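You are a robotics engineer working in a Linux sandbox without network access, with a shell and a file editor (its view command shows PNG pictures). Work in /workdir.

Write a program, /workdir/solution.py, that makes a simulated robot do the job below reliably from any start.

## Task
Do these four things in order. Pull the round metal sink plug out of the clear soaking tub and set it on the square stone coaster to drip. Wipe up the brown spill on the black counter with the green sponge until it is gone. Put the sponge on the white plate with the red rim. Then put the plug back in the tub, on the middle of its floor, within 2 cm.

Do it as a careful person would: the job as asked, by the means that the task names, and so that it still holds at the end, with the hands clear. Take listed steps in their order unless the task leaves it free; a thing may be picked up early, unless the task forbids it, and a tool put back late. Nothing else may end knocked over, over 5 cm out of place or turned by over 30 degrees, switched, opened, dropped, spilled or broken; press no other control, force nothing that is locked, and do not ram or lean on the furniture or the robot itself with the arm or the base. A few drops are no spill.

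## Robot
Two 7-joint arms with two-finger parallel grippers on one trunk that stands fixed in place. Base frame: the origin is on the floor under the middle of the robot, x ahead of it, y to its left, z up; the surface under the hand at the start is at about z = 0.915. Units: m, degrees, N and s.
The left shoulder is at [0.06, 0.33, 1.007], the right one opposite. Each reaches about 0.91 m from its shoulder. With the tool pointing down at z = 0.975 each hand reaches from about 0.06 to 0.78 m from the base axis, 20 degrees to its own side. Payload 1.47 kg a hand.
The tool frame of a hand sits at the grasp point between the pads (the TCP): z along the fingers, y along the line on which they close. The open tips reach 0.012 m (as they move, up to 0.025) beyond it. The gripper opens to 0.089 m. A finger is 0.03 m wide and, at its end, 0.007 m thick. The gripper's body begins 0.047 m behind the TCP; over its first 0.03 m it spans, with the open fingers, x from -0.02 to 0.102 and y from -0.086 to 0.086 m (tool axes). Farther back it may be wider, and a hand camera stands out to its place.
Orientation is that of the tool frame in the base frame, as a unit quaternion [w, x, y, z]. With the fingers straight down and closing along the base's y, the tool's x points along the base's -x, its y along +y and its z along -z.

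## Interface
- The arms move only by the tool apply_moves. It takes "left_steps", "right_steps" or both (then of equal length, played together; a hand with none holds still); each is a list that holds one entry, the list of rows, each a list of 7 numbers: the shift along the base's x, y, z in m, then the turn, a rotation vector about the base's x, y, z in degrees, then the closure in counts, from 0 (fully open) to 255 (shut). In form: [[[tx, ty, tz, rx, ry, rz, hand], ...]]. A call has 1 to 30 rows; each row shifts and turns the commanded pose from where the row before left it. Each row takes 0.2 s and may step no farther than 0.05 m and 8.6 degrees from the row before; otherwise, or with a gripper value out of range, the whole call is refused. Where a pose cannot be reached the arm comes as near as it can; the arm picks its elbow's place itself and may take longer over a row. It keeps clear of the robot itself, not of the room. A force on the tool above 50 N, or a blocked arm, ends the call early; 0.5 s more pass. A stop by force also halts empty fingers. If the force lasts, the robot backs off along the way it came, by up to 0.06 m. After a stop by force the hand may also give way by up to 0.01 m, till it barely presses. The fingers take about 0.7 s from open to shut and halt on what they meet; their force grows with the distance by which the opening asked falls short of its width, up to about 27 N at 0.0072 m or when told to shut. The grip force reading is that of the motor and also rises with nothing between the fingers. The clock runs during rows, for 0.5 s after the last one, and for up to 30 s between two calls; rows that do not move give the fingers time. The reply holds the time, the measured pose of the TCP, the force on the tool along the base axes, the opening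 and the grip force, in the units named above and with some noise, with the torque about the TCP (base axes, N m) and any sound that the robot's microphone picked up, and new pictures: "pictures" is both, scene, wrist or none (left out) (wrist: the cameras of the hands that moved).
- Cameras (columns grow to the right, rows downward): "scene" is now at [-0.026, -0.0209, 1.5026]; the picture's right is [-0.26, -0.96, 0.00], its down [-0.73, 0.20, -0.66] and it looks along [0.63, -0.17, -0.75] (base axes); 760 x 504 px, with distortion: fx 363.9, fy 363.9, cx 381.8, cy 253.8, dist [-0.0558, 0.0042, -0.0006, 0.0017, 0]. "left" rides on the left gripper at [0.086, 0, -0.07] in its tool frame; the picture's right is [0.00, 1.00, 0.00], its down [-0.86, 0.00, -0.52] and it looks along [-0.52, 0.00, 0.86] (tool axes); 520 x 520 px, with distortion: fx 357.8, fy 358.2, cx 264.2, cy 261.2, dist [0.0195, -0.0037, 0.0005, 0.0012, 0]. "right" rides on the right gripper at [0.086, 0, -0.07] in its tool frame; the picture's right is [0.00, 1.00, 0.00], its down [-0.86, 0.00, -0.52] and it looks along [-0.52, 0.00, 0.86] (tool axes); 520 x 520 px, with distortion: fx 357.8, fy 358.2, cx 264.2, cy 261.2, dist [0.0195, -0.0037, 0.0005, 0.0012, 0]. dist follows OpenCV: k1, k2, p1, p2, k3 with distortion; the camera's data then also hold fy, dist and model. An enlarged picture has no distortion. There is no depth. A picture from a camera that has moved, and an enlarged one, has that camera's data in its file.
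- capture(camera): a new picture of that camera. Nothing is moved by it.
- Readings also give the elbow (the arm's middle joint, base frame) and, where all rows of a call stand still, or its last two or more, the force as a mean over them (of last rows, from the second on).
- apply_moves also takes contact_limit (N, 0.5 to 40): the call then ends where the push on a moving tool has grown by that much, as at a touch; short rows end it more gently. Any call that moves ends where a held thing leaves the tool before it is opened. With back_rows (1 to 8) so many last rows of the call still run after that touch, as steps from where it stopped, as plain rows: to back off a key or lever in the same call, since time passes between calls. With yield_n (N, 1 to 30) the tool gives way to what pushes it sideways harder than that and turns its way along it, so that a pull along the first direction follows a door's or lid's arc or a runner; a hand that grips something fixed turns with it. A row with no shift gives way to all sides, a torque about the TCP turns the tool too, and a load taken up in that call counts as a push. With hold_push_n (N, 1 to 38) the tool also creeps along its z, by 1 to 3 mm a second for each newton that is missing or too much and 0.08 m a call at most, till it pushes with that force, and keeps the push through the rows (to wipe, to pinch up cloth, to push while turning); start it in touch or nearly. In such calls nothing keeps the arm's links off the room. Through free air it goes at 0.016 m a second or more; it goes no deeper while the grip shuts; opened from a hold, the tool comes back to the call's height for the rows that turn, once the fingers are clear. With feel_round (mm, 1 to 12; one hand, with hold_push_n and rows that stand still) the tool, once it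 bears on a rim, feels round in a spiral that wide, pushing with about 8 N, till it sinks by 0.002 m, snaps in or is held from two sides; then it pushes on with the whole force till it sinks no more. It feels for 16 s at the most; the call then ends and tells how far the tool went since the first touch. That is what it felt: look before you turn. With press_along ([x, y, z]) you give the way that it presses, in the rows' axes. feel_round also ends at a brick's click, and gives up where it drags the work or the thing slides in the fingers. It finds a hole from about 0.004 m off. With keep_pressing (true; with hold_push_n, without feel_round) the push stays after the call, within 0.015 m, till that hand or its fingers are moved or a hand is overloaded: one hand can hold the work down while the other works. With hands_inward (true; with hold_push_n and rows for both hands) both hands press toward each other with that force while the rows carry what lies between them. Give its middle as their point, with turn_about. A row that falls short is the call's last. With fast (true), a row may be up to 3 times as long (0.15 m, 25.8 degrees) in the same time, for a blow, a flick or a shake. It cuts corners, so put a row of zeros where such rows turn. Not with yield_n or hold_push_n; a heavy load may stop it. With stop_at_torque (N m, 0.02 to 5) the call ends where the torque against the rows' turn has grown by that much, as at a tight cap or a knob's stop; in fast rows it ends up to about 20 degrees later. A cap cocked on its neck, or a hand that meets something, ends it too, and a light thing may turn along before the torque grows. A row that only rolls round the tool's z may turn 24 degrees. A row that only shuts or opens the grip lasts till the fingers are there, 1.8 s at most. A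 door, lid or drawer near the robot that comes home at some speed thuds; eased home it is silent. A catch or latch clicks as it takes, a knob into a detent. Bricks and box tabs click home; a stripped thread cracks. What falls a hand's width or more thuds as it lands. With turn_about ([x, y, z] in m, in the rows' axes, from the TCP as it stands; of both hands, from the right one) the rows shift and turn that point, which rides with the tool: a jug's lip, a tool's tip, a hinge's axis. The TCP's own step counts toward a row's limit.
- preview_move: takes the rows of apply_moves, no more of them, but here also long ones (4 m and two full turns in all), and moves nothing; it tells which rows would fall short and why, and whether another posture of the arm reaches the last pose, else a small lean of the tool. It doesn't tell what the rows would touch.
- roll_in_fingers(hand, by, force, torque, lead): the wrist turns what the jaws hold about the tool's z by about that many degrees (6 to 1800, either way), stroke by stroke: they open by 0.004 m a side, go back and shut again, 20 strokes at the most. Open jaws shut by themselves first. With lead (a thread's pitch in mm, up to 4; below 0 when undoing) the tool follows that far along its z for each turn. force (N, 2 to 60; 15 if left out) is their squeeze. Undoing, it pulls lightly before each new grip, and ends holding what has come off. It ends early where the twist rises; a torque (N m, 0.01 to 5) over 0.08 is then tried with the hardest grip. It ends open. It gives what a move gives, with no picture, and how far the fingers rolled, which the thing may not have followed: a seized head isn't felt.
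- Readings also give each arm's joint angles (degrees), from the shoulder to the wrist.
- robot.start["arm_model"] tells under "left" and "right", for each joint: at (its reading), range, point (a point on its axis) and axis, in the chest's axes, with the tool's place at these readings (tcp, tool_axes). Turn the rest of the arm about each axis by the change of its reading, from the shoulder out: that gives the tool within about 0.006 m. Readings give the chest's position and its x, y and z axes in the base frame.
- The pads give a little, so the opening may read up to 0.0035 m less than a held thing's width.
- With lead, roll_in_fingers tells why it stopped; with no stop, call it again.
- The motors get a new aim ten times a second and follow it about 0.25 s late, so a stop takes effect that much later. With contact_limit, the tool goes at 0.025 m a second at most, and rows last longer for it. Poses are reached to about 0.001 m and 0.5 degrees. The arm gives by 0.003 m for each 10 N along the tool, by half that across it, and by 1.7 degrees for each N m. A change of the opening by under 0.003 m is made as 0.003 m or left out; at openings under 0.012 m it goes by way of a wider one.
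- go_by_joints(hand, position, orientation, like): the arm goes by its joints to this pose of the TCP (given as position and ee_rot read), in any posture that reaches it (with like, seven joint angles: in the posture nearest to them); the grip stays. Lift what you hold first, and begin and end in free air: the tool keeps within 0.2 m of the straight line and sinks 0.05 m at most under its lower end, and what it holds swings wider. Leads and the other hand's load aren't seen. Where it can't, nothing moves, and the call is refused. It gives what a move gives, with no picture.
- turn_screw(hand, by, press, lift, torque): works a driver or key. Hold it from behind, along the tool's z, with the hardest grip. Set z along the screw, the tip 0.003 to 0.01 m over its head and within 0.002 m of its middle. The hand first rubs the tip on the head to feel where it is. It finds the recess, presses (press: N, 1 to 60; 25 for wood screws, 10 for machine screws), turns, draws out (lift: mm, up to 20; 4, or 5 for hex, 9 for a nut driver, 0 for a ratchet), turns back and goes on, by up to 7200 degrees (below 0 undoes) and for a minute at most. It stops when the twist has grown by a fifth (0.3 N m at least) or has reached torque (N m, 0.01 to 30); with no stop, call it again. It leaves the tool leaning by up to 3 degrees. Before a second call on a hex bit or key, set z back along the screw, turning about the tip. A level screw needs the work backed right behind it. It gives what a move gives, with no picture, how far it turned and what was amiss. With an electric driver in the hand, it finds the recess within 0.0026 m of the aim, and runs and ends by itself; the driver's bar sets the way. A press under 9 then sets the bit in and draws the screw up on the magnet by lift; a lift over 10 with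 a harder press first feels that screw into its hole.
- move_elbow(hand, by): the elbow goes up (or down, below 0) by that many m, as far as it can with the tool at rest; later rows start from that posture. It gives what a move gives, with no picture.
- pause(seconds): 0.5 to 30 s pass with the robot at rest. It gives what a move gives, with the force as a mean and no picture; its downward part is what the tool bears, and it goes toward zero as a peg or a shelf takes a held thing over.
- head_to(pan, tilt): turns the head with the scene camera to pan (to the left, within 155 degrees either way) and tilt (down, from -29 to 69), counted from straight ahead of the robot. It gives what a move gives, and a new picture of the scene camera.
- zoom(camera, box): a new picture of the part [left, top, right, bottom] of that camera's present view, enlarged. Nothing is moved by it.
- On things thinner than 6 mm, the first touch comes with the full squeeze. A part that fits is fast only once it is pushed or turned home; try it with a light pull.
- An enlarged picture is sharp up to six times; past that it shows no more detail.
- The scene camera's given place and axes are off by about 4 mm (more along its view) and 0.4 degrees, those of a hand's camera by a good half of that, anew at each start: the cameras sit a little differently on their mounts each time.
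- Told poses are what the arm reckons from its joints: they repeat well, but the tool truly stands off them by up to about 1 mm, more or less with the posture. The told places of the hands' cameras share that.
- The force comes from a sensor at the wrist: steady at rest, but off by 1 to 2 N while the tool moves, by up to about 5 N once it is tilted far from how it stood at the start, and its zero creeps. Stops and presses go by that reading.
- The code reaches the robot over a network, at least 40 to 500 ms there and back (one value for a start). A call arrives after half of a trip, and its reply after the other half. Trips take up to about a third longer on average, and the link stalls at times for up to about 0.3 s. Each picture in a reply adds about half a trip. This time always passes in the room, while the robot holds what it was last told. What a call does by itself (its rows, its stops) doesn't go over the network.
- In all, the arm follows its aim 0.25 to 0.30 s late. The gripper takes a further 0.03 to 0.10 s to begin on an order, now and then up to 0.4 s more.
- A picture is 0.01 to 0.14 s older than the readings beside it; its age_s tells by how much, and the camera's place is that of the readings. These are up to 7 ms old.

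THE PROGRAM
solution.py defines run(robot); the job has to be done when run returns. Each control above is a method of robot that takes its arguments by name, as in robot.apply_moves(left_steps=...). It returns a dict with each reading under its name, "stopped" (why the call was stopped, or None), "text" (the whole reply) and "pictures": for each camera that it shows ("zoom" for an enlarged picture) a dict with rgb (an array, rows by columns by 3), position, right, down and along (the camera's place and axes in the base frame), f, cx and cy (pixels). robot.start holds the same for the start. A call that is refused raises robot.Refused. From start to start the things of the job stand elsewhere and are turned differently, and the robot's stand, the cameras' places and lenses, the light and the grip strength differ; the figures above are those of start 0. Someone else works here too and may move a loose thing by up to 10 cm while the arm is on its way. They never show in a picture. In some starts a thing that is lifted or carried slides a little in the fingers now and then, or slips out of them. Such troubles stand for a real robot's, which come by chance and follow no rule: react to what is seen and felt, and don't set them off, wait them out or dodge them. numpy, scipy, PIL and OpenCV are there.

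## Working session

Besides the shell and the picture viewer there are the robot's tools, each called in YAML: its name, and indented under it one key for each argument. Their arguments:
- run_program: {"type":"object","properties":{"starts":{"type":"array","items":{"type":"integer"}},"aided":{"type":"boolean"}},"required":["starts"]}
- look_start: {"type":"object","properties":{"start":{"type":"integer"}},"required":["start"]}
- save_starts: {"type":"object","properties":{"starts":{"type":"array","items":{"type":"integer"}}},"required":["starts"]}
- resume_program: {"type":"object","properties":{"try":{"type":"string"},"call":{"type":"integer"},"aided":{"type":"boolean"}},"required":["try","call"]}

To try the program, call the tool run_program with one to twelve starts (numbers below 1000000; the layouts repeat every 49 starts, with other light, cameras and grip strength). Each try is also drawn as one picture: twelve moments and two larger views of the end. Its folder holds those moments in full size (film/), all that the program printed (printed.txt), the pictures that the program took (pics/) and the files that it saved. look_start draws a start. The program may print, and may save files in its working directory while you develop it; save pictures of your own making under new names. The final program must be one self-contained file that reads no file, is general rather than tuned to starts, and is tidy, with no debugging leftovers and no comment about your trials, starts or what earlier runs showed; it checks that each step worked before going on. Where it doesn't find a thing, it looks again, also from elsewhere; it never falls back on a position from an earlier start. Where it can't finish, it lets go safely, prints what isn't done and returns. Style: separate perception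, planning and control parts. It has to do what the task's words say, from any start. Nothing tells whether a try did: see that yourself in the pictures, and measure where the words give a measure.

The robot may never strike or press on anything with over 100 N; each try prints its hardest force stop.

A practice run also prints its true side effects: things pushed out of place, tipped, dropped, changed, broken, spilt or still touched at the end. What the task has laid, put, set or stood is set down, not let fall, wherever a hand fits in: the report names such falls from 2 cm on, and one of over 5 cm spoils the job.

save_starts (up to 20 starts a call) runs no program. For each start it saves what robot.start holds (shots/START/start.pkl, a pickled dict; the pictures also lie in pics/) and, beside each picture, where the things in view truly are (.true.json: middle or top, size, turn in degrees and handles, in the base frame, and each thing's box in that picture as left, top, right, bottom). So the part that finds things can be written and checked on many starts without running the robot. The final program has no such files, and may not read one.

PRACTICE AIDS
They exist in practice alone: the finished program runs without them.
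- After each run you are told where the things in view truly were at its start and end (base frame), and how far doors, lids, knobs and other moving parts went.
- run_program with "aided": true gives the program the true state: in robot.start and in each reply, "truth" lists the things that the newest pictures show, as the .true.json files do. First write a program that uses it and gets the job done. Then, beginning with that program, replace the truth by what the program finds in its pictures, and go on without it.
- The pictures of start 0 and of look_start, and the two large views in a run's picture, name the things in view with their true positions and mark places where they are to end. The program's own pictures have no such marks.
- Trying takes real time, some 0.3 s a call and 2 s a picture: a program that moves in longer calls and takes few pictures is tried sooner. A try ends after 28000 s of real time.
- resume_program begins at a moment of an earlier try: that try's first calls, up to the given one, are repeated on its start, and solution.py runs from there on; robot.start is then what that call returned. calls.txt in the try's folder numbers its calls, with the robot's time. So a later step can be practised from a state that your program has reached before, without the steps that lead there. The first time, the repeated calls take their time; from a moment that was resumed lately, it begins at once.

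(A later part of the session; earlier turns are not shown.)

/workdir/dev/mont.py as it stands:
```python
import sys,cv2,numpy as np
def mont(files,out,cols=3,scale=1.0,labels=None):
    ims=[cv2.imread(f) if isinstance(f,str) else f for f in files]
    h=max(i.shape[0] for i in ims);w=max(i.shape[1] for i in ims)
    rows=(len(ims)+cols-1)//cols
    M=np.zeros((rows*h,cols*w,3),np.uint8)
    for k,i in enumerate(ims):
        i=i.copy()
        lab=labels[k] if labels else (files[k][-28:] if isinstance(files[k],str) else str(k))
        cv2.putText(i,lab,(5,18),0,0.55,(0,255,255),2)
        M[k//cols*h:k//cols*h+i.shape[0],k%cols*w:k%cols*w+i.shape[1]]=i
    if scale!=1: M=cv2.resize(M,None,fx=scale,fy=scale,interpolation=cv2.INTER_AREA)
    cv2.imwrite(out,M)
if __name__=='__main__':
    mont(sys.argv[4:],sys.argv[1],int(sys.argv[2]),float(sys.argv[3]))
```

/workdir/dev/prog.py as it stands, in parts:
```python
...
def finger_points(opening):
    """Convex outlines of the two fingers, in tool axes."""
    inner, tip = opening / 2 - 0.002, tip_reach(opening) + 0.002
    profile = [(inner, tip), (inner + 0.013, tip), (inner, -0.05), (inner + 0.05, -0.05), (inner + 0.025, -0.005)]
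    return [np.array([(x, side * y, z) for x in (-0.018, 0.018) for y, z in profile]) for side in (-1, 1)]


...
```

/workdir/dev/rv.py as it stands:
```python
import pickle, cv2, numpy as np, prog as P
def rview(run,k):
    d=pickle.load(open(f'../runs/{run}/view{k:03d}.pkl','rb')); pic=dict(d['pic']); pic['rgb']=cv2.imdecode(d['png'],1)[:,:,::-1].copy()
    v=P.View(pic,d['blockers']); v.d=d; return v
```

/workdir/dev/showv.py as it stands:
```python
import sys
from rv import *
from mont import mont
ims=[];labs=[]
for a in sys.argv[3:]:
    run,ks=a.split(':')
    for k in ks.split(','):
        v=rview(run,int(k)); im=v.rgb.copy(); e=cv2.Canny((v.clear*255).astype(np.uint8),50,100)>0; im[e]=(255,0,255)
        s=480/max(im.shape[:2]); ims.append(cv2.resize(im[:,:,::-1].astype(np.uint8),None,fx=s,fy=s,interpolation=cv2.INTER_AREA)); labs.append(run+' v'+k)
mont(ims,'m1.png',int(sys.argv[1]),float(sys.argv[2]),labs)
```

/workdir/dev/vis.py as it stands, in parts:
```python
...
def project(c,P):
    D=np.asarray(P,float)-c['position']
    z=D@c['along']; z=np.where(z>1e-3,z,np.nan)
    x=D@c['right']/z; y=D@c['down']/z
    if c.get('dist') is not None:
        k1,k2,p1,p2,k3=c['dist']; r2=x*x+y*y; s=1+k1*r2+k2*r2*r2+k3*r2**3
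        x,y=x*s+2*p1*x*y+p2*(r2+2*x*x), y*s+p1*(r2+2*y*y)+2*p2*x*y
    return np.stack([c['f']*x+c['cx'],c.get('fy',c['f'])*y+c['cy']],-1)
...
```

```bash
cd /workdir/runs; for d in 008*; do echo == $d; grep -E "MISS|MESS|WIPE|TRUTH|NOTE|STOP|again|Not done|near None|TILT" $d/printed.txt | cut -c1-170; done; grep -E "contact_limit" 008_start23/printed.txt | cut -c1-150; ls 008_start23
```

```text
== 008_start22
   FIND v1 plate near None foot 0.915 -> [0.424, -0.234] yaw 0 score 0.81 err [-2, -1] 
   FIND v1 coaster near None foot 0.915 -> [0.432, 0.101] yaw 60 score 0.88 err [0, -2] 
   FIND v1 sponge near None foot 0.915 -> [0.826, 0.226] yaw 90 score 0.69 err [-4, -4] 
   FIND v1 tub near None foot 0.915 -> [0.586, 0.015] yaw 90 score 0.45 err [3, -5] 
Trying again: the plug is not in the fingers.
   WIPE facing -71 length 1.20 left 0.063  (0.2s)
   MESS v17 round 1 predicted 0.0631 puddles 0 dirt 0.107 cells 2391
   WIPE facing 9 length 1.33 left 0.008  (0.2s)
   MESS v18 round 2 predicted 0.0081 puddles 0 dirt 0.012 cells 279
   WIPE facing -21 length 0.65 left 0.001  (0.2s)
   MESS v19 round 3 predicted 0.0014 puddles 0 dirt 0.001 cells 0
== 008_start23
   FIND v1 plate near None foot 0.915 -> [0.406, -0.281] yaw 0 score 0.81 err [7, -2] 
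   FIND v1 coaster near None foot 0.915 -> [0.374, 0.034] yaw 45 score 0.85 err [3, -2] 
   FIND v1 sponge near None foot 0.915 -> [0.743, 0.228] yaw 90 score 0.59 err [13, -2] 
   FIND v1 tub near None foot 0.915 -> [0.72, 0.015] yaw 90 score 0.58 err [6, -5] 
  #12 t34 l n20  p[0.3728, 0.0359, 0.977] F[0.2, -0.1, -0.2] w0.0000 ff21.8 q4 134 q7 -3 el[0.03, 0.34, 1.3] STOP stopped in row 20 (left hand): the held thing left the t
Trying again: the plug is not in the fingers.
   WIPE facing -64 length 1.24 left 0.031  (0.2s)
   MESS v15 round 1 predicted 0.0312 puddles 0 dirt 0.085 cells 2252
   WIPE facing 16 length 1.29 left 0.006  (0.2s)
   MESS v16 round 2 predicted 0.0059 puddles 0 dirt 0.010 cells 35
   WIPE facing -24 length 0.42 left 0.003  (0.2s)
   MESS v17 round 3 predicted 0.0030 puddles 0 dirt 0.003 cells 0
== 008_start24
   FIND v1 plate near None foot 0.915 -> [0.289, -0.266] yaw 0 score 0.85 err [1, -1] 
   FIND v1 coaster near None foot 0.915 -> [0.36, 0.097] yaw 18 score 0.83 err [-1, -2] 
   FIND v1 sponge near None foot 0.915 -> [0.677, 0.229] yaw 93 score 0.69 err [-3, -1] 
   FIND v1 tub near None foot 0.915 -> [0.501, -0.019] yaw 90 score 0.51 err [1, -3] 
   WIPE facing -86 length 1.40 left 0.151  (0.2s)
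   MESS v12 round 1 predicted 0.1506 puddles 0 dirt 0.151 cells 2527
   WIPE facing 24 length 1.37 left 0.044  (0.2s)
   MESS v13 round 2 predicted 0.0437 puddles 0 dirt 0.044 cells 10
   WIPE facing -66 length 0.81 left 0.032  (0.2s)
   MESS v14 round 3 predicted 0.0323 puddles 0 dirt 0.032 cells 3
   WIPE facing 14 length 0.19 left 0.019  (0.2s)
   MESS v15 round 4 predicted 0.0188 puddles 0 dirt 0.019 cells 1
== 008_start27
   FIND v1 plate near None foot 0.915 -> [0.319, -0.218] yaw 0 score 0.82 err [3, -3] 
   FIND v1 coaster near None foot 0.915 -> [0.229, 0.194] yaw 84 score 0.98 err [3, -4] 
   FIND v1 sponge near None foot 0.915 -> [0.677, 0.229] yaw 90 score 0.62 err [-3, -1] 
   FIND v1 tub near None foot 0.915 -> [0.504, 0.05] yaw 90 score 0.50 err [4, -4] 
   WIPE facing 24 length 1.29 left 0.097  (0.2s)
   MESS v12 round 1 predicted 0.0968 puddles 0 dirt 0.098 cells 2259
   WIPE facing 24 length 1.28 left 0.047  (0.2s)
   MESS v13 round 2 predicted 0.0469 puddles 0 dirt 0.047 cells 59
   WIPE facing -76 length 0.94 left 0.005  (0.2s)
   MESS v14 round 3 predicted 0.0046 puddles 0 dirt 0.005 cells 0
== 008_start8
   FIND v1 plate near None foot 0.915 -> [0.34, -0.114] yaw 0 score 0.77 err [7, -4] 
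   FIND v1 coaster near None foot 0.915 -> [0.273, 0.142] yaw 64 score 0.91 err [1, -2] 
   FIND v1 sponge near None foot 0.915 -> [0.68, 0.282] yaw 90 score 0.67 err [0, 2] 
   FIND v1 tub near None foot 0.915 -> [0.657, 0.068] yaw 90 score 0.61 err [9, -2] (old) 
   WIPE facing -78 length 1.24 left 0.036  (0.2s)
   MESS v12 round 1 predicted 0.0361 puddles 4 dirt 1.000 cells 2290
   WIPE facing -98 length 1.60 left 0.038  (0.2s)
   MESS v13 round 2 predicted 0.0380 puddles 0 dirt 0.038 cells 461
   WIPE facing -18 length 0.88 left 0.002  (0.2s)
   MESS v14 round 3 predicted 0.0017 puddles 0 dirt 0.002 cells 0
== 008_start9
   FIND v1 plate near None foot 0.915 -> [0.283, -0.392] yaw 0 score 0.94 err [-11, -1] 
   FIND v1 coaster near None foot 0.915 -> [0.253, -0.188] yaw 30 score 0.99 err [-11, -1] 
   FIND v1 sponge near None foot 0.915 -> [0.661, 0.175] yaw 88 score 0.73 err [-19, -5] 
   FIND v1 tub near None foot 0.915 -> [0.435, -0.033] yaw 92 score 0.55 err [-13, -3] 
   WIPE facing -93 length 1.19 left 0.045  (0.2s)
   MESS v13 round 1 predicted 0.0450 puddles 0 dirt 0.095 cells 2145
   WIPE facing -63 length 1.19 left 0.003  (0.2s)
   MESS v14 round 2 predicted 0.0034 puddles 0 dirt 0.012 cells 123
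   WIPE facing -33 length 0.36 left 0.001  (0.2s)
   MESS v15 round 3 predicted 0.0012 puddles 0 dirt 0.003 cells 0
  #9 t26 l n17 {'contact_limit': 4.0} p[0.7118, 0.0217, 0.9546] F[0.1, -0.1, -0.1] w0.0445 ff0.1 q4 49 q7 0 el[0.29, 0.22, 1.16] 
  #20 t44 l n17 {'contact_limit': 4.0} p[0.4161, 0.0162, 0.9571] F[0.1, 0.2, 0.2] w0.0435 ff0.0 q4 117 q7 1 el[0.11, 0.29, 1.3] 
  #26 t51 l n10 {'contact_limit': 3.0} p[0.375, 0.0339, 0.9628] F[-0.2, -0.2, 0.2] w0.0197 ff28.3 q4 125 q7 -1 el[0.07, 0.31, 1.3] touch
  #39 t74 l n17 {'contact_limit': 4.0} p[0.7317, 0.2303, 0.9456] F[0.3, 0.0, 0.0] w0.0887 ff0.1 q4 50 q7 -86 el[0.31, 0.28, 1.16] 
  #43 t82 l n12 {'contact_limit': 3.0} p[0.5609, 0.1866, 0.9489] F[0.0, -0.2, 1.5] w0.0425 ff7.2 q4 107 q7 -50 el[0.16, 0.29, 1.28] touch
  #51 t107 l n12 {'contact_limit': 3.0} p[0.4288, 0.1476, 0.9468] F[-0.1, 0.0, 1.3] w0.0425 ff7.6 q4 131 q7 42 el[0.06, 0.33, 1.3] touch
  #59 t132 l n11 {'contact_limit': 3.0} p[0.3926, 0.2218, 0.9459] F[0.1, 0.1, 1.0] w0.0425 ff7.8 q4 142 q7 -5 el[0.0, 0.35, 1.3] touch
  #68 t154 l n15 {'contact_limit': 3.0} p[0.3989, -0.2786, 0.9532] F[0.5, -0.6, 1.1] w0.0425 ff7.5 q4 46 q7 5 el[0.2, 0.11, 1.15] touch
  #77 t170 l n17 {'contact_limit': 4.0} p[0.3747, 0.0357, 0.9593] F[0.1, -0.3, -0.1] w0.0445 ff0.0 q4 135 q7 -2 el[0.04, 0.33, 1.3] 
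  #83 t184 l n30 {'contact_limit': 3.0} p[0.7133, 0.0193, 0.9712] F[0.4, -0.4, 0.2] w0.0201 ff27.1 q4 51 q7 1 el[0.29, 0.23, 1.17] touch
after.png
calls.txt
film
film.png
mess1.png
mess2.png
mess3.png
pics
printed.txt
solution.py
view001.pkl
view002.pkl
view003.pkl
view004.pkl
view005.pkl
view006.pkl
view007.pkl
view008.pkl
view009.pkl
view010.pkl
view011.pkl
view012.pkl
view013.pkl
view014.pkl
view015.pkl
view016.pkl
view017.pkl
view018.pkl
view019.pkl
view020.pkl
view021.pkl
view022.pkl
view023.pkl
view024.pkl
```

```bash
cd /workdir/runs; sed -n 14,42p 008_start22/printed.txt | cut -c1-200; echo; sed -n 14,42p 008_start23/printed.txt | cut -c1-250; cd ..; python3 dev/mont.py dev/m2.png 3 0.8 runs/008*/after.png
```

```text
  #8 t22 l n1  p[0.582, 0.0201, 1.003] F[0.0, 0.0, -0.1] w0.0445 ff0.1 q4 75 q7 3 el[0.22, 0.25, 1.24] 
  #9 t26 l n17 {'contact_limit': 4.0} p[0.582, 0.0202, 0.9521] F[0.1, -0.2, 0.1] w0.0445 ff0.0 q4 82 q7 4 el[0.23, 0.25, 1.24] 
  #10 t28 l n2  p[0.582, 0.0202, 0.9525] F[0.1, 0.0, 0.2] w0.0000 ff16.0 q4 82 q7 4 el[0.23, 0.25, 1.24] 
Trying again: the plug is not in the fingers.
  #11 t29 l n3  p[0.5835, 0.0205, 1.0618] F[-0.2, 0.0, -0.1] w0.0436 ff0.0 q4 62 q7 3 el[0.23, 0.25, 1.24] 
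   FIND v5 tub near [0.583, 0.019] foot 0.915 -> [0.581, 0.018] yaw 90 score 0.88 err [-3, -2] 
   FIND v5 plug near [0.583, 0.02] foot 0.919 -> [0.566, 0.048] yaw 0 score 0.76 err [-3, 1] 
  #13 t32 l n1  p[0.5667, 0.0474, 1.0618] F[-0.3, 0.1, 0.1] w0.0436 ff0.0 q4 74 q7 3 el[0.2, 0.27, 1.26] 
   FIND v6 tub near [0.581, 0.018] foot 0.915 -> [0.582, 0.021] yaw 90 score 0.85 err [-2, 1] 
   FIND v6 plug near [0.566, 0.048] foot 0.919 -> [0.566, 0.048] yaw 0 score 0.75 err [-3, 1] 
  #15 t34 l n2  p[0.566, 0.0486, 1.0033] F[-0.3, 0.3, -0.1] w0.0439 ff0.0 q4 84 q7 2 el[0.2, 0.27, 1.26] 
   FIND v7 plug near [0.566, 0.048] foot 0.919 -> [0.567, 0.047] yaw 0 score 0.70 err [-2, 0] 
  #17 t36 l n1  p[0.5656, 0.0475, 1.0024] F[0.0, 0.2, 0.2] w0.0436 ff0.0 q4 84 q7 3 el[0.2, 0.27, 1.26] 
  #18 t40 l n17 {'contact_limit': 4.0} p[0.5678, 0.0472, 0.9533] F[0.2, -0.6, 0.5] w0.0436 ff0.0 q4 90 q7 3 el[0.21, 0.27, 1.26] 
  #19 t42 l n2  p[0.5678, 0.0475, 0.9532] F[0.1, -0.1, -0.3] w0.0209 ff28.2 q4 90 q7 3 el[0.21, 0.27, 1.26] 
  #20 t43 l n5  p[0.5669, 0.0465, 1.0251] F[-0.5, 0.2, -0.5] w0.0209 ff28.1 q4 80 q7 3 el[0.2, 0.27, 1.26] 
  #21 t46 l n11  p[0.4339, 0.1018, 0.9748] F[-0.3, 0.1, -0.6] w0.0209 ff27.9 q4 122 q7 -1 el[0.07, 0.31, 1.3] 
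   FIND v8 coaster near [0.432, 0.101] foot 0.915 -> [0.434, 0.103] yaw 60 score 0.81 err [2, 0] 
  #23 t48 l n1  p[0.435, 0.1027, 0.9733] F[0.0, 0.4, -0.2] w0.0209 ff28.0 q4 122 q7 -1 el[0.07, 0.31, 1.3] 
  #24 t50 l n10 {'contact_limit': 3.0} p[0.435, 0.1024, 0.9579] F[0.2, -0.1, 0.2] w0.0209 ff28.0 q4 124 q7 -1 el[0.08, 0.31, 1.3] touch
  #25 t51 l n2  p[0.4349, 0.1024, 0.9579] F[0.1, 0.4, 0.0] w0.0439 ff0.1 q4 124 q7 -1 el[0.08, 0.31, 1.3] 
  #26 t53 l n6  p[0.4353, 0.1019, 1.0679] F[-0.1, 0.3, -0.4] w0.0439 ff0.2 q4 109 q7 -1 el[0.07, 0.32, 1.3] 
   FIND v9 coaster near [0.434, 0.103] foot 0.915 -> [0.433, 0.103] yaw 62 score 0.89 err [1, 0] 
   FIND v9 plug near [0.434, 0.102] foot 0.924 -> [0.435, 0.101] yaw 0 score 0.62 err [-1, -1] 
Done: setting the plug on the coaster.
  #28 t58 l n16  p[0.2, 0.581, 1.2301] F[-0.1, -0.3, -0.3] w0.0439 ff0.1 q4 96 q7 -34 el[-0.08, 0.36, 1.27] 
  #30 t62 l n15  p[0.5348, 0.2335, 1.0954] F[-0.5, 0.1, -0.1] w0.0887 ff0.0 q4 122 q7 1 el[0.02, 0.34, 1.3] 
  #32 t67 l n13  p[0.784, 0.2314, 1.0526] F[-0.7, 0.0, -0.3] w0.0887 ff0.0 q4 51 q7 -82 el[0.29, 0.3, 1.19] 
   FIND v13 sponge near [0.826, 0.226] foot 0.915 -> [0.829, 0.231] yaw 90 score 0.97 err [-1, 1] 

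  #8 t22 l n1  p[0.7046, 0.0246, 1.0039] F[-0.1, -0.2, -0.2] w0.0445 ff0.0 q4 45 q7 1 el[0.29, 0.22, 1.17] 
  #9 t26 l n17 {'contact_limit': 4.0} p[0.7118, 0.0217, 0.9546] F[0.1, -0.1, -0.1] w0.0445 ff0.1 q4 49 q7 0 el[0.29, 0.22, 1.16] 
  #10 t27 l n2  p[0.7118, 0.0215, 0.9558] F[0.7, 0.0, 2.3] w0.0204 ff28.3 q4 49 q7 0 el[0.29, 0.22, 1.16] 
  #11 t29 l n5  p[0.7085, 0.0222, 1.0289] F[0.1, 0.0, -0.6] w0.0204 ff28.4 q4 46 q7 0 el[0.28, 0.23, 1.18] 
  #12 t34 l n20  p[0.3728, 0.0359, 0.977] F[0.2, -0.1, -0.2] w0.0000 ff21.8 q4 134 q7 -3 el[0.03, 0.34, 1.3] STOP stopped in row 20 (left hand): the held thing left the tool; the commanded pose is now the measured one
Trying again: the plug is not in the fingers.
  #13 t35 l n3  p[0.375, 0.0341, 1.0668] F[0.1, -0.1, -0.3] w0.0435 ff0.1 q4 111 q7 -2 el[0.06, 0.32, 1.3] 
   FIND v5 coaster near [0.374, 0.034] foot 0.915 -> [0.374, 0.037] yaw 45 score 0.76 err [3, 1] 
   FIND v5 plug near [0.375, 0.034] foot 0.924 -> [0.417, 0.017] yaw 0 score 0.62 err [1, 1] 
  #15 t37 l n4  p[0.4169, 0.0164, 1.0682] F[0.0, 0.0, -0.4] w0.0435 ff0.1 q4 101 q7 0 el[0.1, 0.3, 1.3] 
   FIND v6 coaster near [0.374, 0.037] foot 0.915 -> [0.374, 0.037] yaw 45 score 0.70 err [3, 1] 
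   FIND v6 plug near [0.417, 0.017] foot 0.924 -> [0.416, 0.017] yaw 0 score 0.74 err [0, 1] 
  #17 t39 l n2  p[0.4157, 0.0172, 1.0083] F[0.4, 0.1, 0.5] w0.0439 ff0.0 q4 111 q7 -0 el[0.1, 0.3, 1.3] 
   FIND v7 plug near [0.416, 0.017] foot 0.924 -> [0.416, 0.017] yaw 0 score 0.71 err [0, 1] 
  #19 t40 l n1  p[0.4157, 0.0163, 1.0063] F[0.0, -0.2, 0.1] w0.0435 ff0.1 q4 111 q7 -0 el[0.1, 0.3, 1.3] 
  #20 t44 l n17 {'contact_limit': 4.0} p[0.4161, 0.0162, 0.9571] F[0.1, 0.2, 0.2] w0.0435 ff0.0 q4 117 q7 1 el[0.11, 0.29, 1.3] 
  #21 t45 l n2  p[0.4164, 0.016, 0.9581] F[0.5, 0.1, 1.0] w0.0197 ff27.3 q4 117 q7 1 el[0.11, 0.29, 1.3] 
  #22 t46 l n2  p[0.4154, 0.0164, 0.9732] F[0.2, -0.3, -0.6] w0.0197 ff27.6 q4 115 q7 1 el[0.1, 0.29, 1.3] 
  #23 t48 l n3  p[0.374, 0.0365, 0.9742] F[-0.2, -0.1, -0.2] w0.0197 ff28.4 q4 124 q7 -1 el[0.06, 0.32, 1.3] 
   FIND v8 coaster near [0.374, 0.037] foot 0.915 -> [0.374, 0.035] yaw 44 score 0.86 err [3, -1] 
  #25 t49 l n1  p[0.375, 0.0339, 0.9741] F[0.1, -0.3, -0.5] w0.0197 ff27.6 q4 123 q7 -1 el[0.07, 0.31, 1.3] 
  #26 t51 l n10 {'contact_limit': 3.0} p[0.375, 0.0339, 0.9628] F[-0.2, -0.2, 0.2] w0.0197 ff28.3 q4 125 q7 -1 el[0.07, 0.31, 1.3] touch
  #27 t52 l n2  p[0.375, 0.034, 0.9628] F[0.0, -0.2, 0.0] w0.0435 ff0.0 q4 125 q7 -1 el[0.07, 0.31, 1.3] 
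  #28 t54 l n6  p[0.3754, 0.0338, 1.0724] F[-0.1, 0.0, -0.2] w0.0435 ff0.0 q4 109 q7 -1 el[0.06, 0.32, 1.3] 
   FIND v9 coaster near [0.374, 0.035] foot 0.915 -> [0.373, 0.037] yaw 44 score 0.95 err [2, 1] 
   FIND v9 plug near [0.374, 0.034] foot 0.924 -> [0.376, 0.036] yaw 0 score 0.66 err [0, 1] 
Done: setting the plug on the coaster.
  #30 t59 l n17  p[0.1996, 0.5803, 1.2299] F[0.2, 0.1, 0.1] w0.0435 ff0.0 q4 96 q7 -27 el[-0.09, 0.4, 1.25] 
  #32 t62 l n13  p[0.4379, 0.2367, 1.0941] F[0.5, -0.5, -0.4] w0.0887 ff0.0 q4 137 q7 6 el[-0.06, 0.39, 1.27] 
```

View /workdir/dev/m2.png

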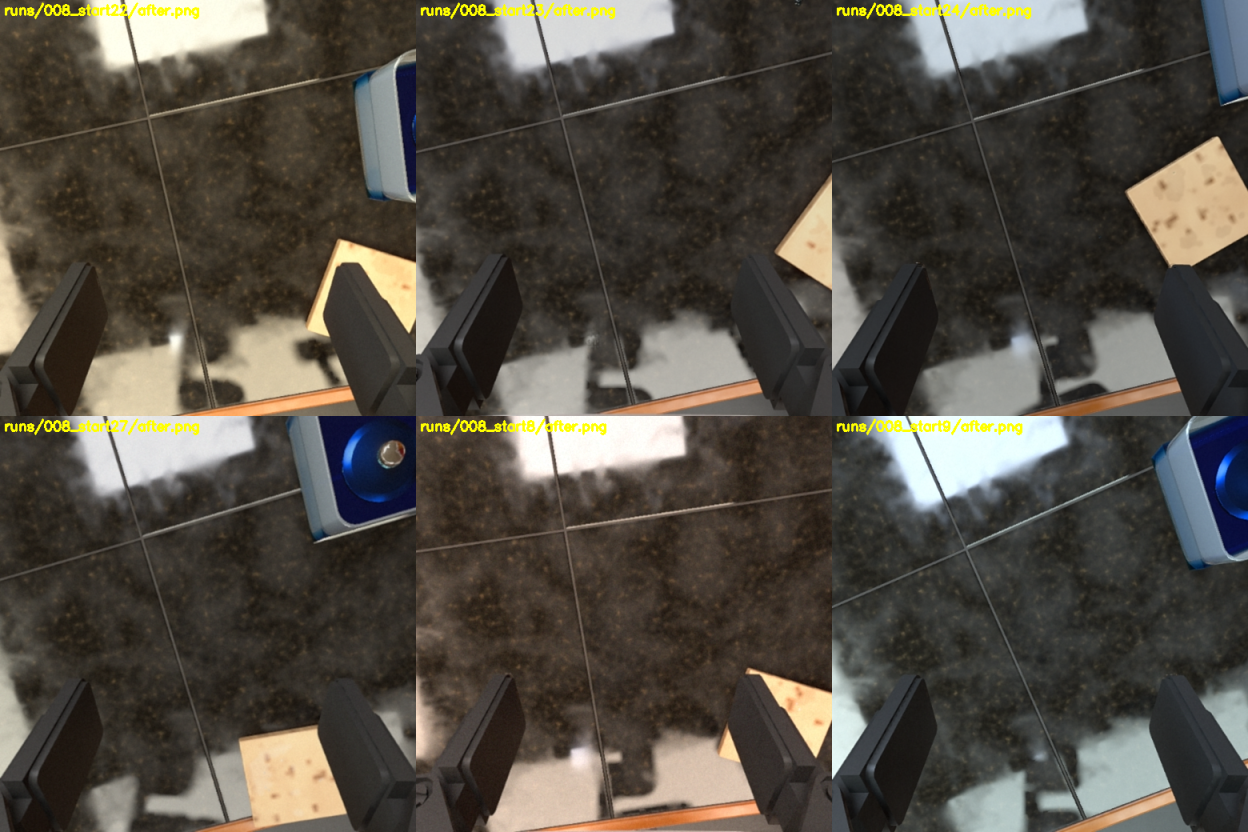

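```bash
cd /workdir/dev; python3 showv.py 4 0.8 008_start23:5,7,8,21,22,23 008_start22:4,5; python3 - <<'E'
from rv import *
for k in (5,8,22,23): print(k, rview('008_start23',k).d['truth']['plug'])
E
```

```text
5 {'name': 'plug', 'centre': [0.416, 0.016, 0.937], 'size': [0.068, 0.068, 0.027], 'yaw': -113.0, 'tilt': 0, 'foot_top_z': [0.924, 0.951], 'handles': [[0.416, 0.016, 0.946]]}
8 {'name': 'plug', 'centre': [0.375, 0.037, 0.949], 'size': [0.068, 0.068, 0.027], 'yaw': -115.0, 'tilt': 1, 'foot_top_z': [0.935, 0.964], 'handles': [[0.375, 0.037, 0.958]]}
22 {'name': 'plug', 'centre': [0.717, 0.021, 0.991], 'size': [0.068, 0.068, 0.027], 'yaw': -97.0, 'tilt': 5, 'foot_top_z': [0.974, 1.008], 'handles': [[0.717, 0.021, 1.0]]}
23 {'name': 'plug', 'centre': [0.715, 0.02, 0.932], 'size': [0.068, 0.068, 0.027], 'yaw': -97.0, 'tilt': 0, 'foot_top_z': [0.919, 0.946], 'handles': [[0.715, 0.02, 0.941]]}
```

View /workdir/dev/m1.png

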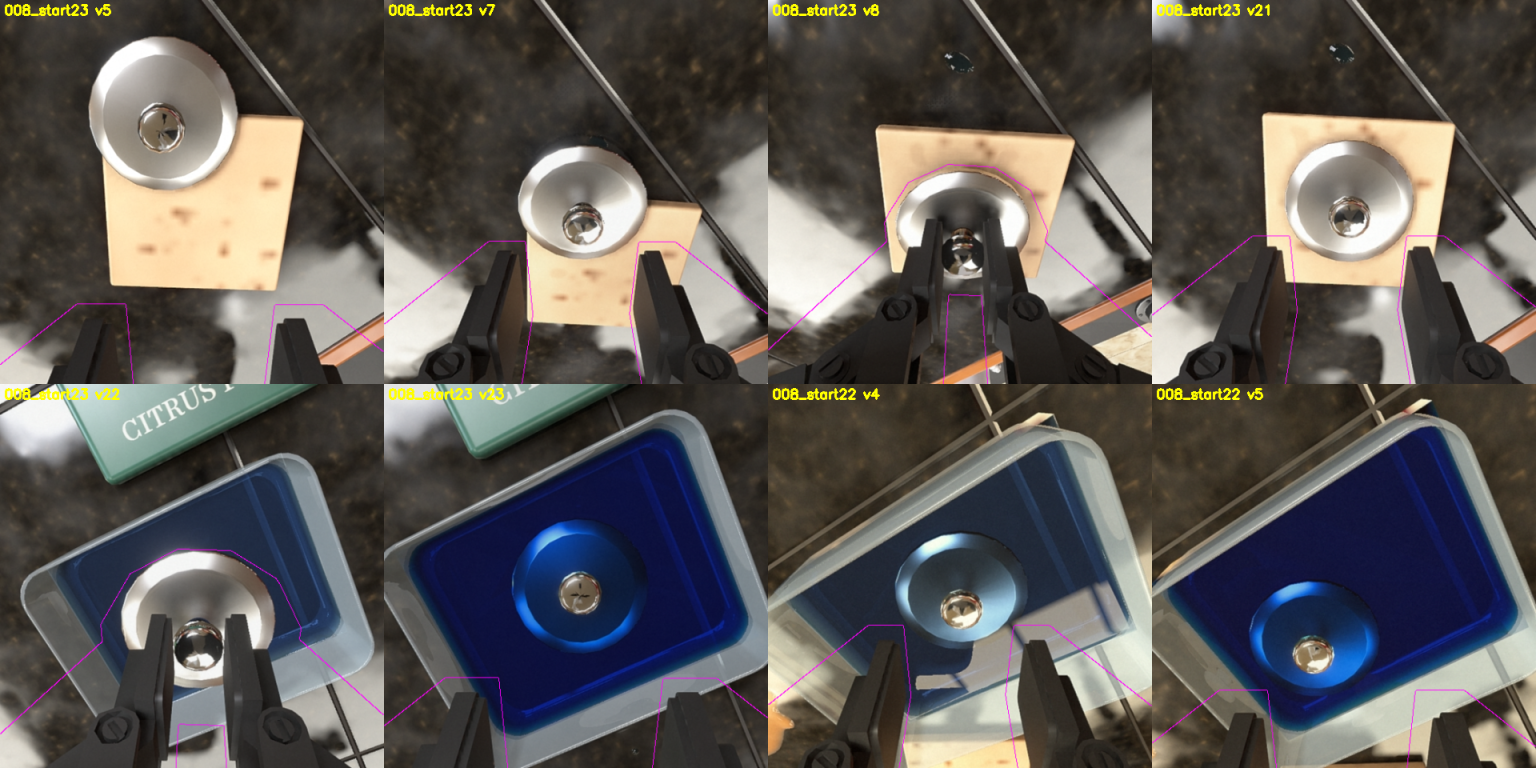

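```bash
cd /workdir; python3 dev/mont.py dev/m2.png 3 1.2 runs/008_start8/mess[12].png runs/008_start24/mess[12].png runs/008_start27/mess[12].png runs/008_start9/mess1.png runs/008_start22/mess1.png runs/008_start23/mess1.png; sed -n 41,66p runs/008_start22/printed.txt | cut -c1-170; grep -A12 "round 3" runs/008_start9/printed.txt | cut -c1-170
```

```text
  #32 t67 l n13  p[0.784, 0.2314, 1.0526] F[-0.7, 0.0, -0.3] w0.0887 ff0.0 q4 51 q7 -82 el[0.29, 0.3, 1.19] 
   FIND v13 sponge near [0.826, 0.226] foot 0.915 -> [0.829, 0.231] yaw 90 score 0.97 err [-1, 1] 
  #34 t70 l n2  p[0.8057, 0.234, 0.9982] F[0.0, 0.1, -0.3] w0.0887 ff0.1 q4 52 q7 -83 el[0.31, 0.3, 1.17] 
   FIND v14 sponge near [0.829, 0.231] foot 0.915 -> [0.83, 0.233] yaw 90 score 0.96 err [0, 3] 
  #36 t71 l n1  p[0.8068, 0.2354, 0.9968] F[-0.4, 0.1, -0.1] w0.0887 ff0.0 q4 51 q7 -83 el[0.31, 0.3, 1.17] 
  #37 t75 l n17 {'contact_limit': 4.0} p[0.8232, 0.2342, 0.949] F[-0.3, -0.2, 0.0] w0.0887 ff0.0 q4 51 q7 -82 el[0.32, 0.3, 1.15] 
  #38 t77 l n2  p[0.8231, 0.2343, 0.95] F[-0.1, -0.1, 2.4] w0.0425 ff6.6 q4 51 q7 -82 el[0.32, 0.3, 1.15] 
  #39 t78 l n2  p[0.8225, 0.2343, 0.9722] F[-0.1, -0.1, -0.1] w0.0419 ff4.6 q4 46 q7 -82 el[0.32, 0.3, 1.15] 
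  #40 t80 l n7  p[0.7036, 0.2511, 0.9743] F[-0.3, 0.1, -0.5] w0.0419 ff4.5 q4 96 q7 -83 el[0.21, 0.31, 1.26] 
  #41 t83 l n13 {'contact_limit': 3.0} p[0.7046, 0.2512, 0.9542] F[-0.1, 0.0, 1.6] w0.0419 ff6.0 q4 98 q7 -83 el[0.21, 0.31, 1.26] touch
  #42 t84 l n2  p[0.7043, 0.2513, 0.9533] F[-0.1, -0.1, 0.0] w0.0887 ff0.2 q4 98 q7 -83 el[0.21, 0.31, 1.26] 
  #43 t86 l n6  p[0.666, 0.2551, 1.0567] F[0.2, 0.6, -0.6] w0.0887 ff0.1 q4 97 q7 -82 el[0.16, 0.32, 1.29] 
  #44 t88 l n5  p[0.7115, 0.2503, 1.0574] F[0.0, 0.0, -0.4] w0.0887 ff0.0 q4 45 q7 -83 el[0.29, 0.3, 1.2] 
   FIND v15 sponge near [0.712, 0.25] foot 0.915 -> [0.711, 0.249] yaw 92 score 0.92 err [0, 2] 
  #46 t90 l n2  p[0.711, 0.2485, 0.9964] F[-0.6, -0.2, -0.3] w0.0887 ff0.0 q4 54 q7 -81 el[0.29, 0.3, 1.2] 
   FIND v16 sponge near [0.711, 0.249] foot 0.915 -> [0.711, 0.249] yaw 90 score 0.92 err [0, 2] 
  #48 t91 l n1  p[0.7113, 0.2495, 0.9979] F[-0.1, 0.0, -0.2] w0.0887 ff0.1 q4 53 q7 -83 el[0.29, 0.3, 1.19] 
  #49 t95 l n17 {'contact_limit': 4.0} p[0.7111, 0.2493, 0.947] F[-0.7, -0.1, -0.1] w0.0887 ff0.1 q4 64 q7 -83 el[0.29, 0.3, 1.2] 
  #50 t97 l n2  p[0.7116, 0.2494, 0.9496] F[0.1, -0.4, 3.3] w0.0428 ff8.2 q4 63 q7 -83 el[0.29, 0.3, 1.2] 
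   WIPE facing -71 length 1.20 left 0.063  (0.2s)
  #51 t98 l n2  p[0.7111, 0.2496, 0.9697] F[0.0, 0.6, -0.2] w0.0419 ff6.2 q4 59 q7 -83 el[0.29, 0.3, 1.2] 
  #52 t100 l n6  p[0.6545, 0.1725, 0.9742] F[-0.2, -0.1, -0.3] w0.0419 ff6.3 q4 77 q7 -56 el[0.24, 0.28, 1.24] 
  #53 t103 l n12 {'contact_limit': 3.0} p[0.6551, 0.1725, 0.9524] F[0.5, 0.2, 1.2] w0.0425 ff7.2 q4 79 q7 -56 el[0.24, 0.28, 1.24] touch
  #54 t110 l n30 {'hold_push_n': 6.0} p[0.5682, 0.2554, 0.9443] F[-1.4, 2.9, 6.2] w0.0428 ff8.3 q4 109 q7 -62 el[0.16, 0.32, 1.29] 
  #55 t117 l n30 {'hold_push_n': 6.0} p[0.5051, 0.2625, 0.9444] F[1.6, -3.3, 6.0] w0.0428 ff8.5 q4 124 q7 -63 el[0.1, 0.32, 1.3] 
  #56 t118 l n1 {'hold_push_n': 6.0} p[0.4982, 0.2813, 0.9444] F[0.9, -3.0, 5.8] w0.0428 ff8.0 q4 126 q7 -65 el[0.09, 0.33, 1.3] 
   MESS v15 round 3 predicted 0.0012 puddles 0 dirt 0.003 cells 0
Done: wiping up the spill.
  #53 t158 l n30  p[0.3057, -0.1929, 1.001] F[-0.3, 0.3, -0.7] w0.0416 ff7.0 q4 86 q7 12 el[0.17, 0.22, 1.26] 
  #54 t161 l n11  p[0.28, -0.3817, 0.998] F[-0.2, 0.3, -0.6] w0.0416 ff7.3 q4 50 q7 10 el[0.17, 0.1, 1.16] 
   FIND v16 plate near [0.283, -0.392] foot 0.915 -> [0.296, -0.395] yaw 0 score 0.82 err [2, -4] 
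  #56 t163 l n1  p[0.2926, -0.3841, 0.9987] F[-0.1, 0.2, -0.3] w0.0416 ff7.0 q4 49 q7 9 el[0.18, 0.1, 1.16] 
  #57 t167 l n15 {'contact_limit': 3.0} p[0.2919, -0.3856, 0.9562] F[0.1, -0.9, 1.6] w0.0420 ff7.4 q4 48 q7 9 el[0.18, 0.09, 1.14] 
  #58 t169 l n2  p[0.2925, -0.3858, 0.9548] F[0.0, -0.1, -0.3] w0.0888 ff0.1 q4 48 q7 9 el[0.18, 0.09, 1.14] 
  #59 t171 l n6  p[0.2824, -0.3567, 1.0617] F[0.2, 0.0, 0.0] w0.0888 ff0.1 q4 45 q7 9 el[0.17, 0.11, 1.18] 
   FIND v17 plate near [0.296, -0.395] foot 0.915 -> [0.293, -0.391] yaw 0 score 0.83 err [-1, 0] 
   FIND v17 sponge near [0.295, -0.394] foot 0.921 -> [0.295, -0.392] yaw 108 score 0.89 err [1, -2] 
Done: putting the sponge on the plate.
  #61 t175 l n7  p[0.2658, -0.1926, 1.068] F[0.1, -0.7, -0.2] w0.0436 ff0.0 q4 78 q7 9 el[0.16, 0.22, 1.26] 
```

View /workdir/dev/m2.png

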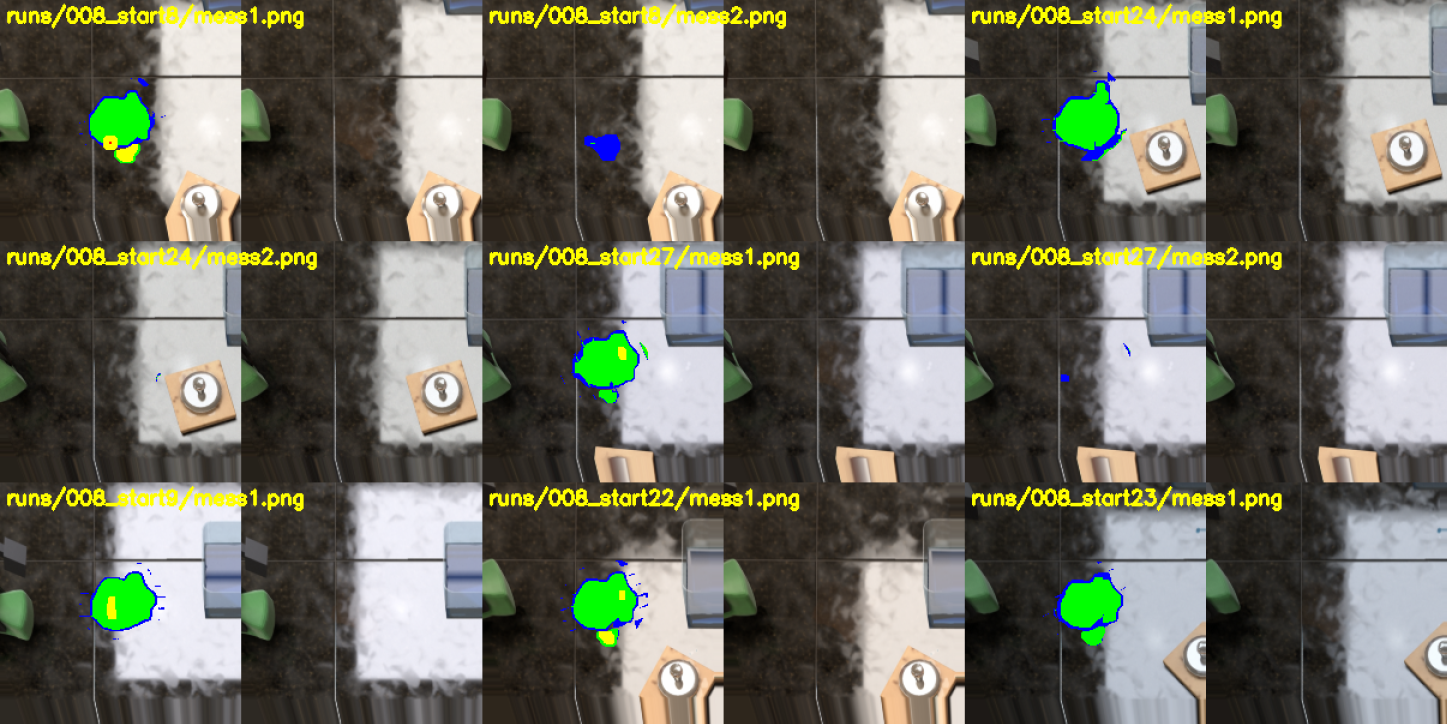

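View /workdir/runs/008_start22/film.png

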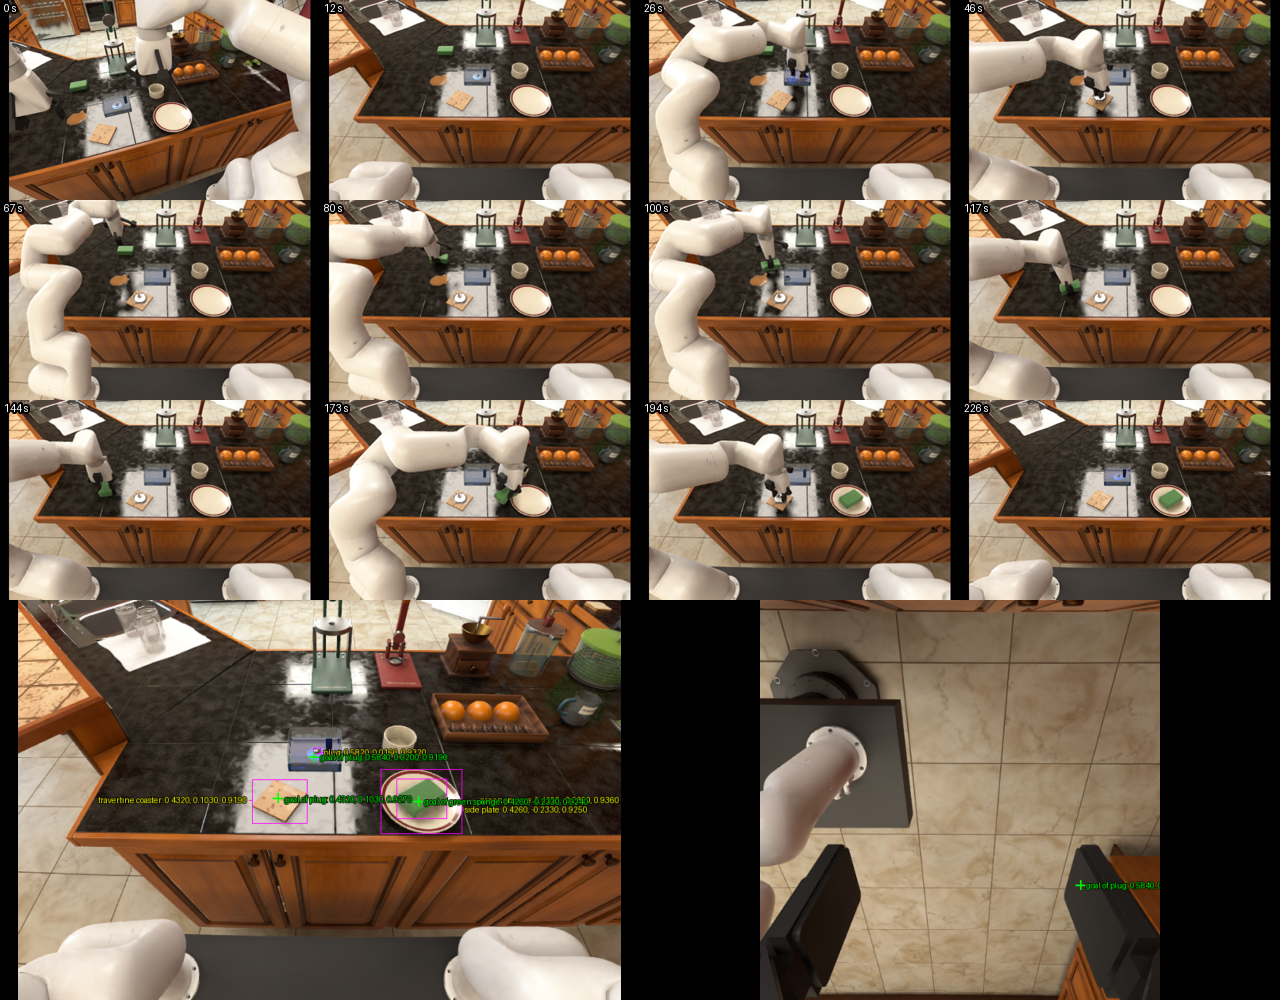

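```bash
cd /workdir/dev; python3 - <<'E'
from rv import *
import json
from vis import load
v=rview('008_start23',7)
# tool frame from blockers: finger points known
A=np.vstack(P.finger_points(0.0439)); B=np.vstack(v.d['blockers'][:2])
R,_=P.Rotation.align_vectors(B-B.mean(0),A-A.mean(0)); t=B.mean(0)-R.apply(A.mean(0))
im=cv2.resize(v.rgb[:,:,::-1].astype(np.uint8),None,fx=2,fy=2); im=np.clip(im.astype(float)*1.8,0,255).astype(np.uint8)
for z in (0.024,0.0,-0.012,-0.022,-0.032):
    for y in (0.022,0.03,0.04,0.05):
        p=P.project(v.camera,R.apply([0.015,y,z])+t)*2
        cv2.circle(im,tuple(int(a) for a in p),3,(0,255,255) if z==-0.022 else (255,255,0),-1)
    cv2.putText(im,'%.3f'%z,(int(p[0])+8,int(p[1])),0,0.5,(0,255,0))
cv2.imwrite('m1.png',im[im.shape[0]//2:,im.shape[1]//3:]); print(im.shape)
E
```

```text
(1040, 1040, 3)
```

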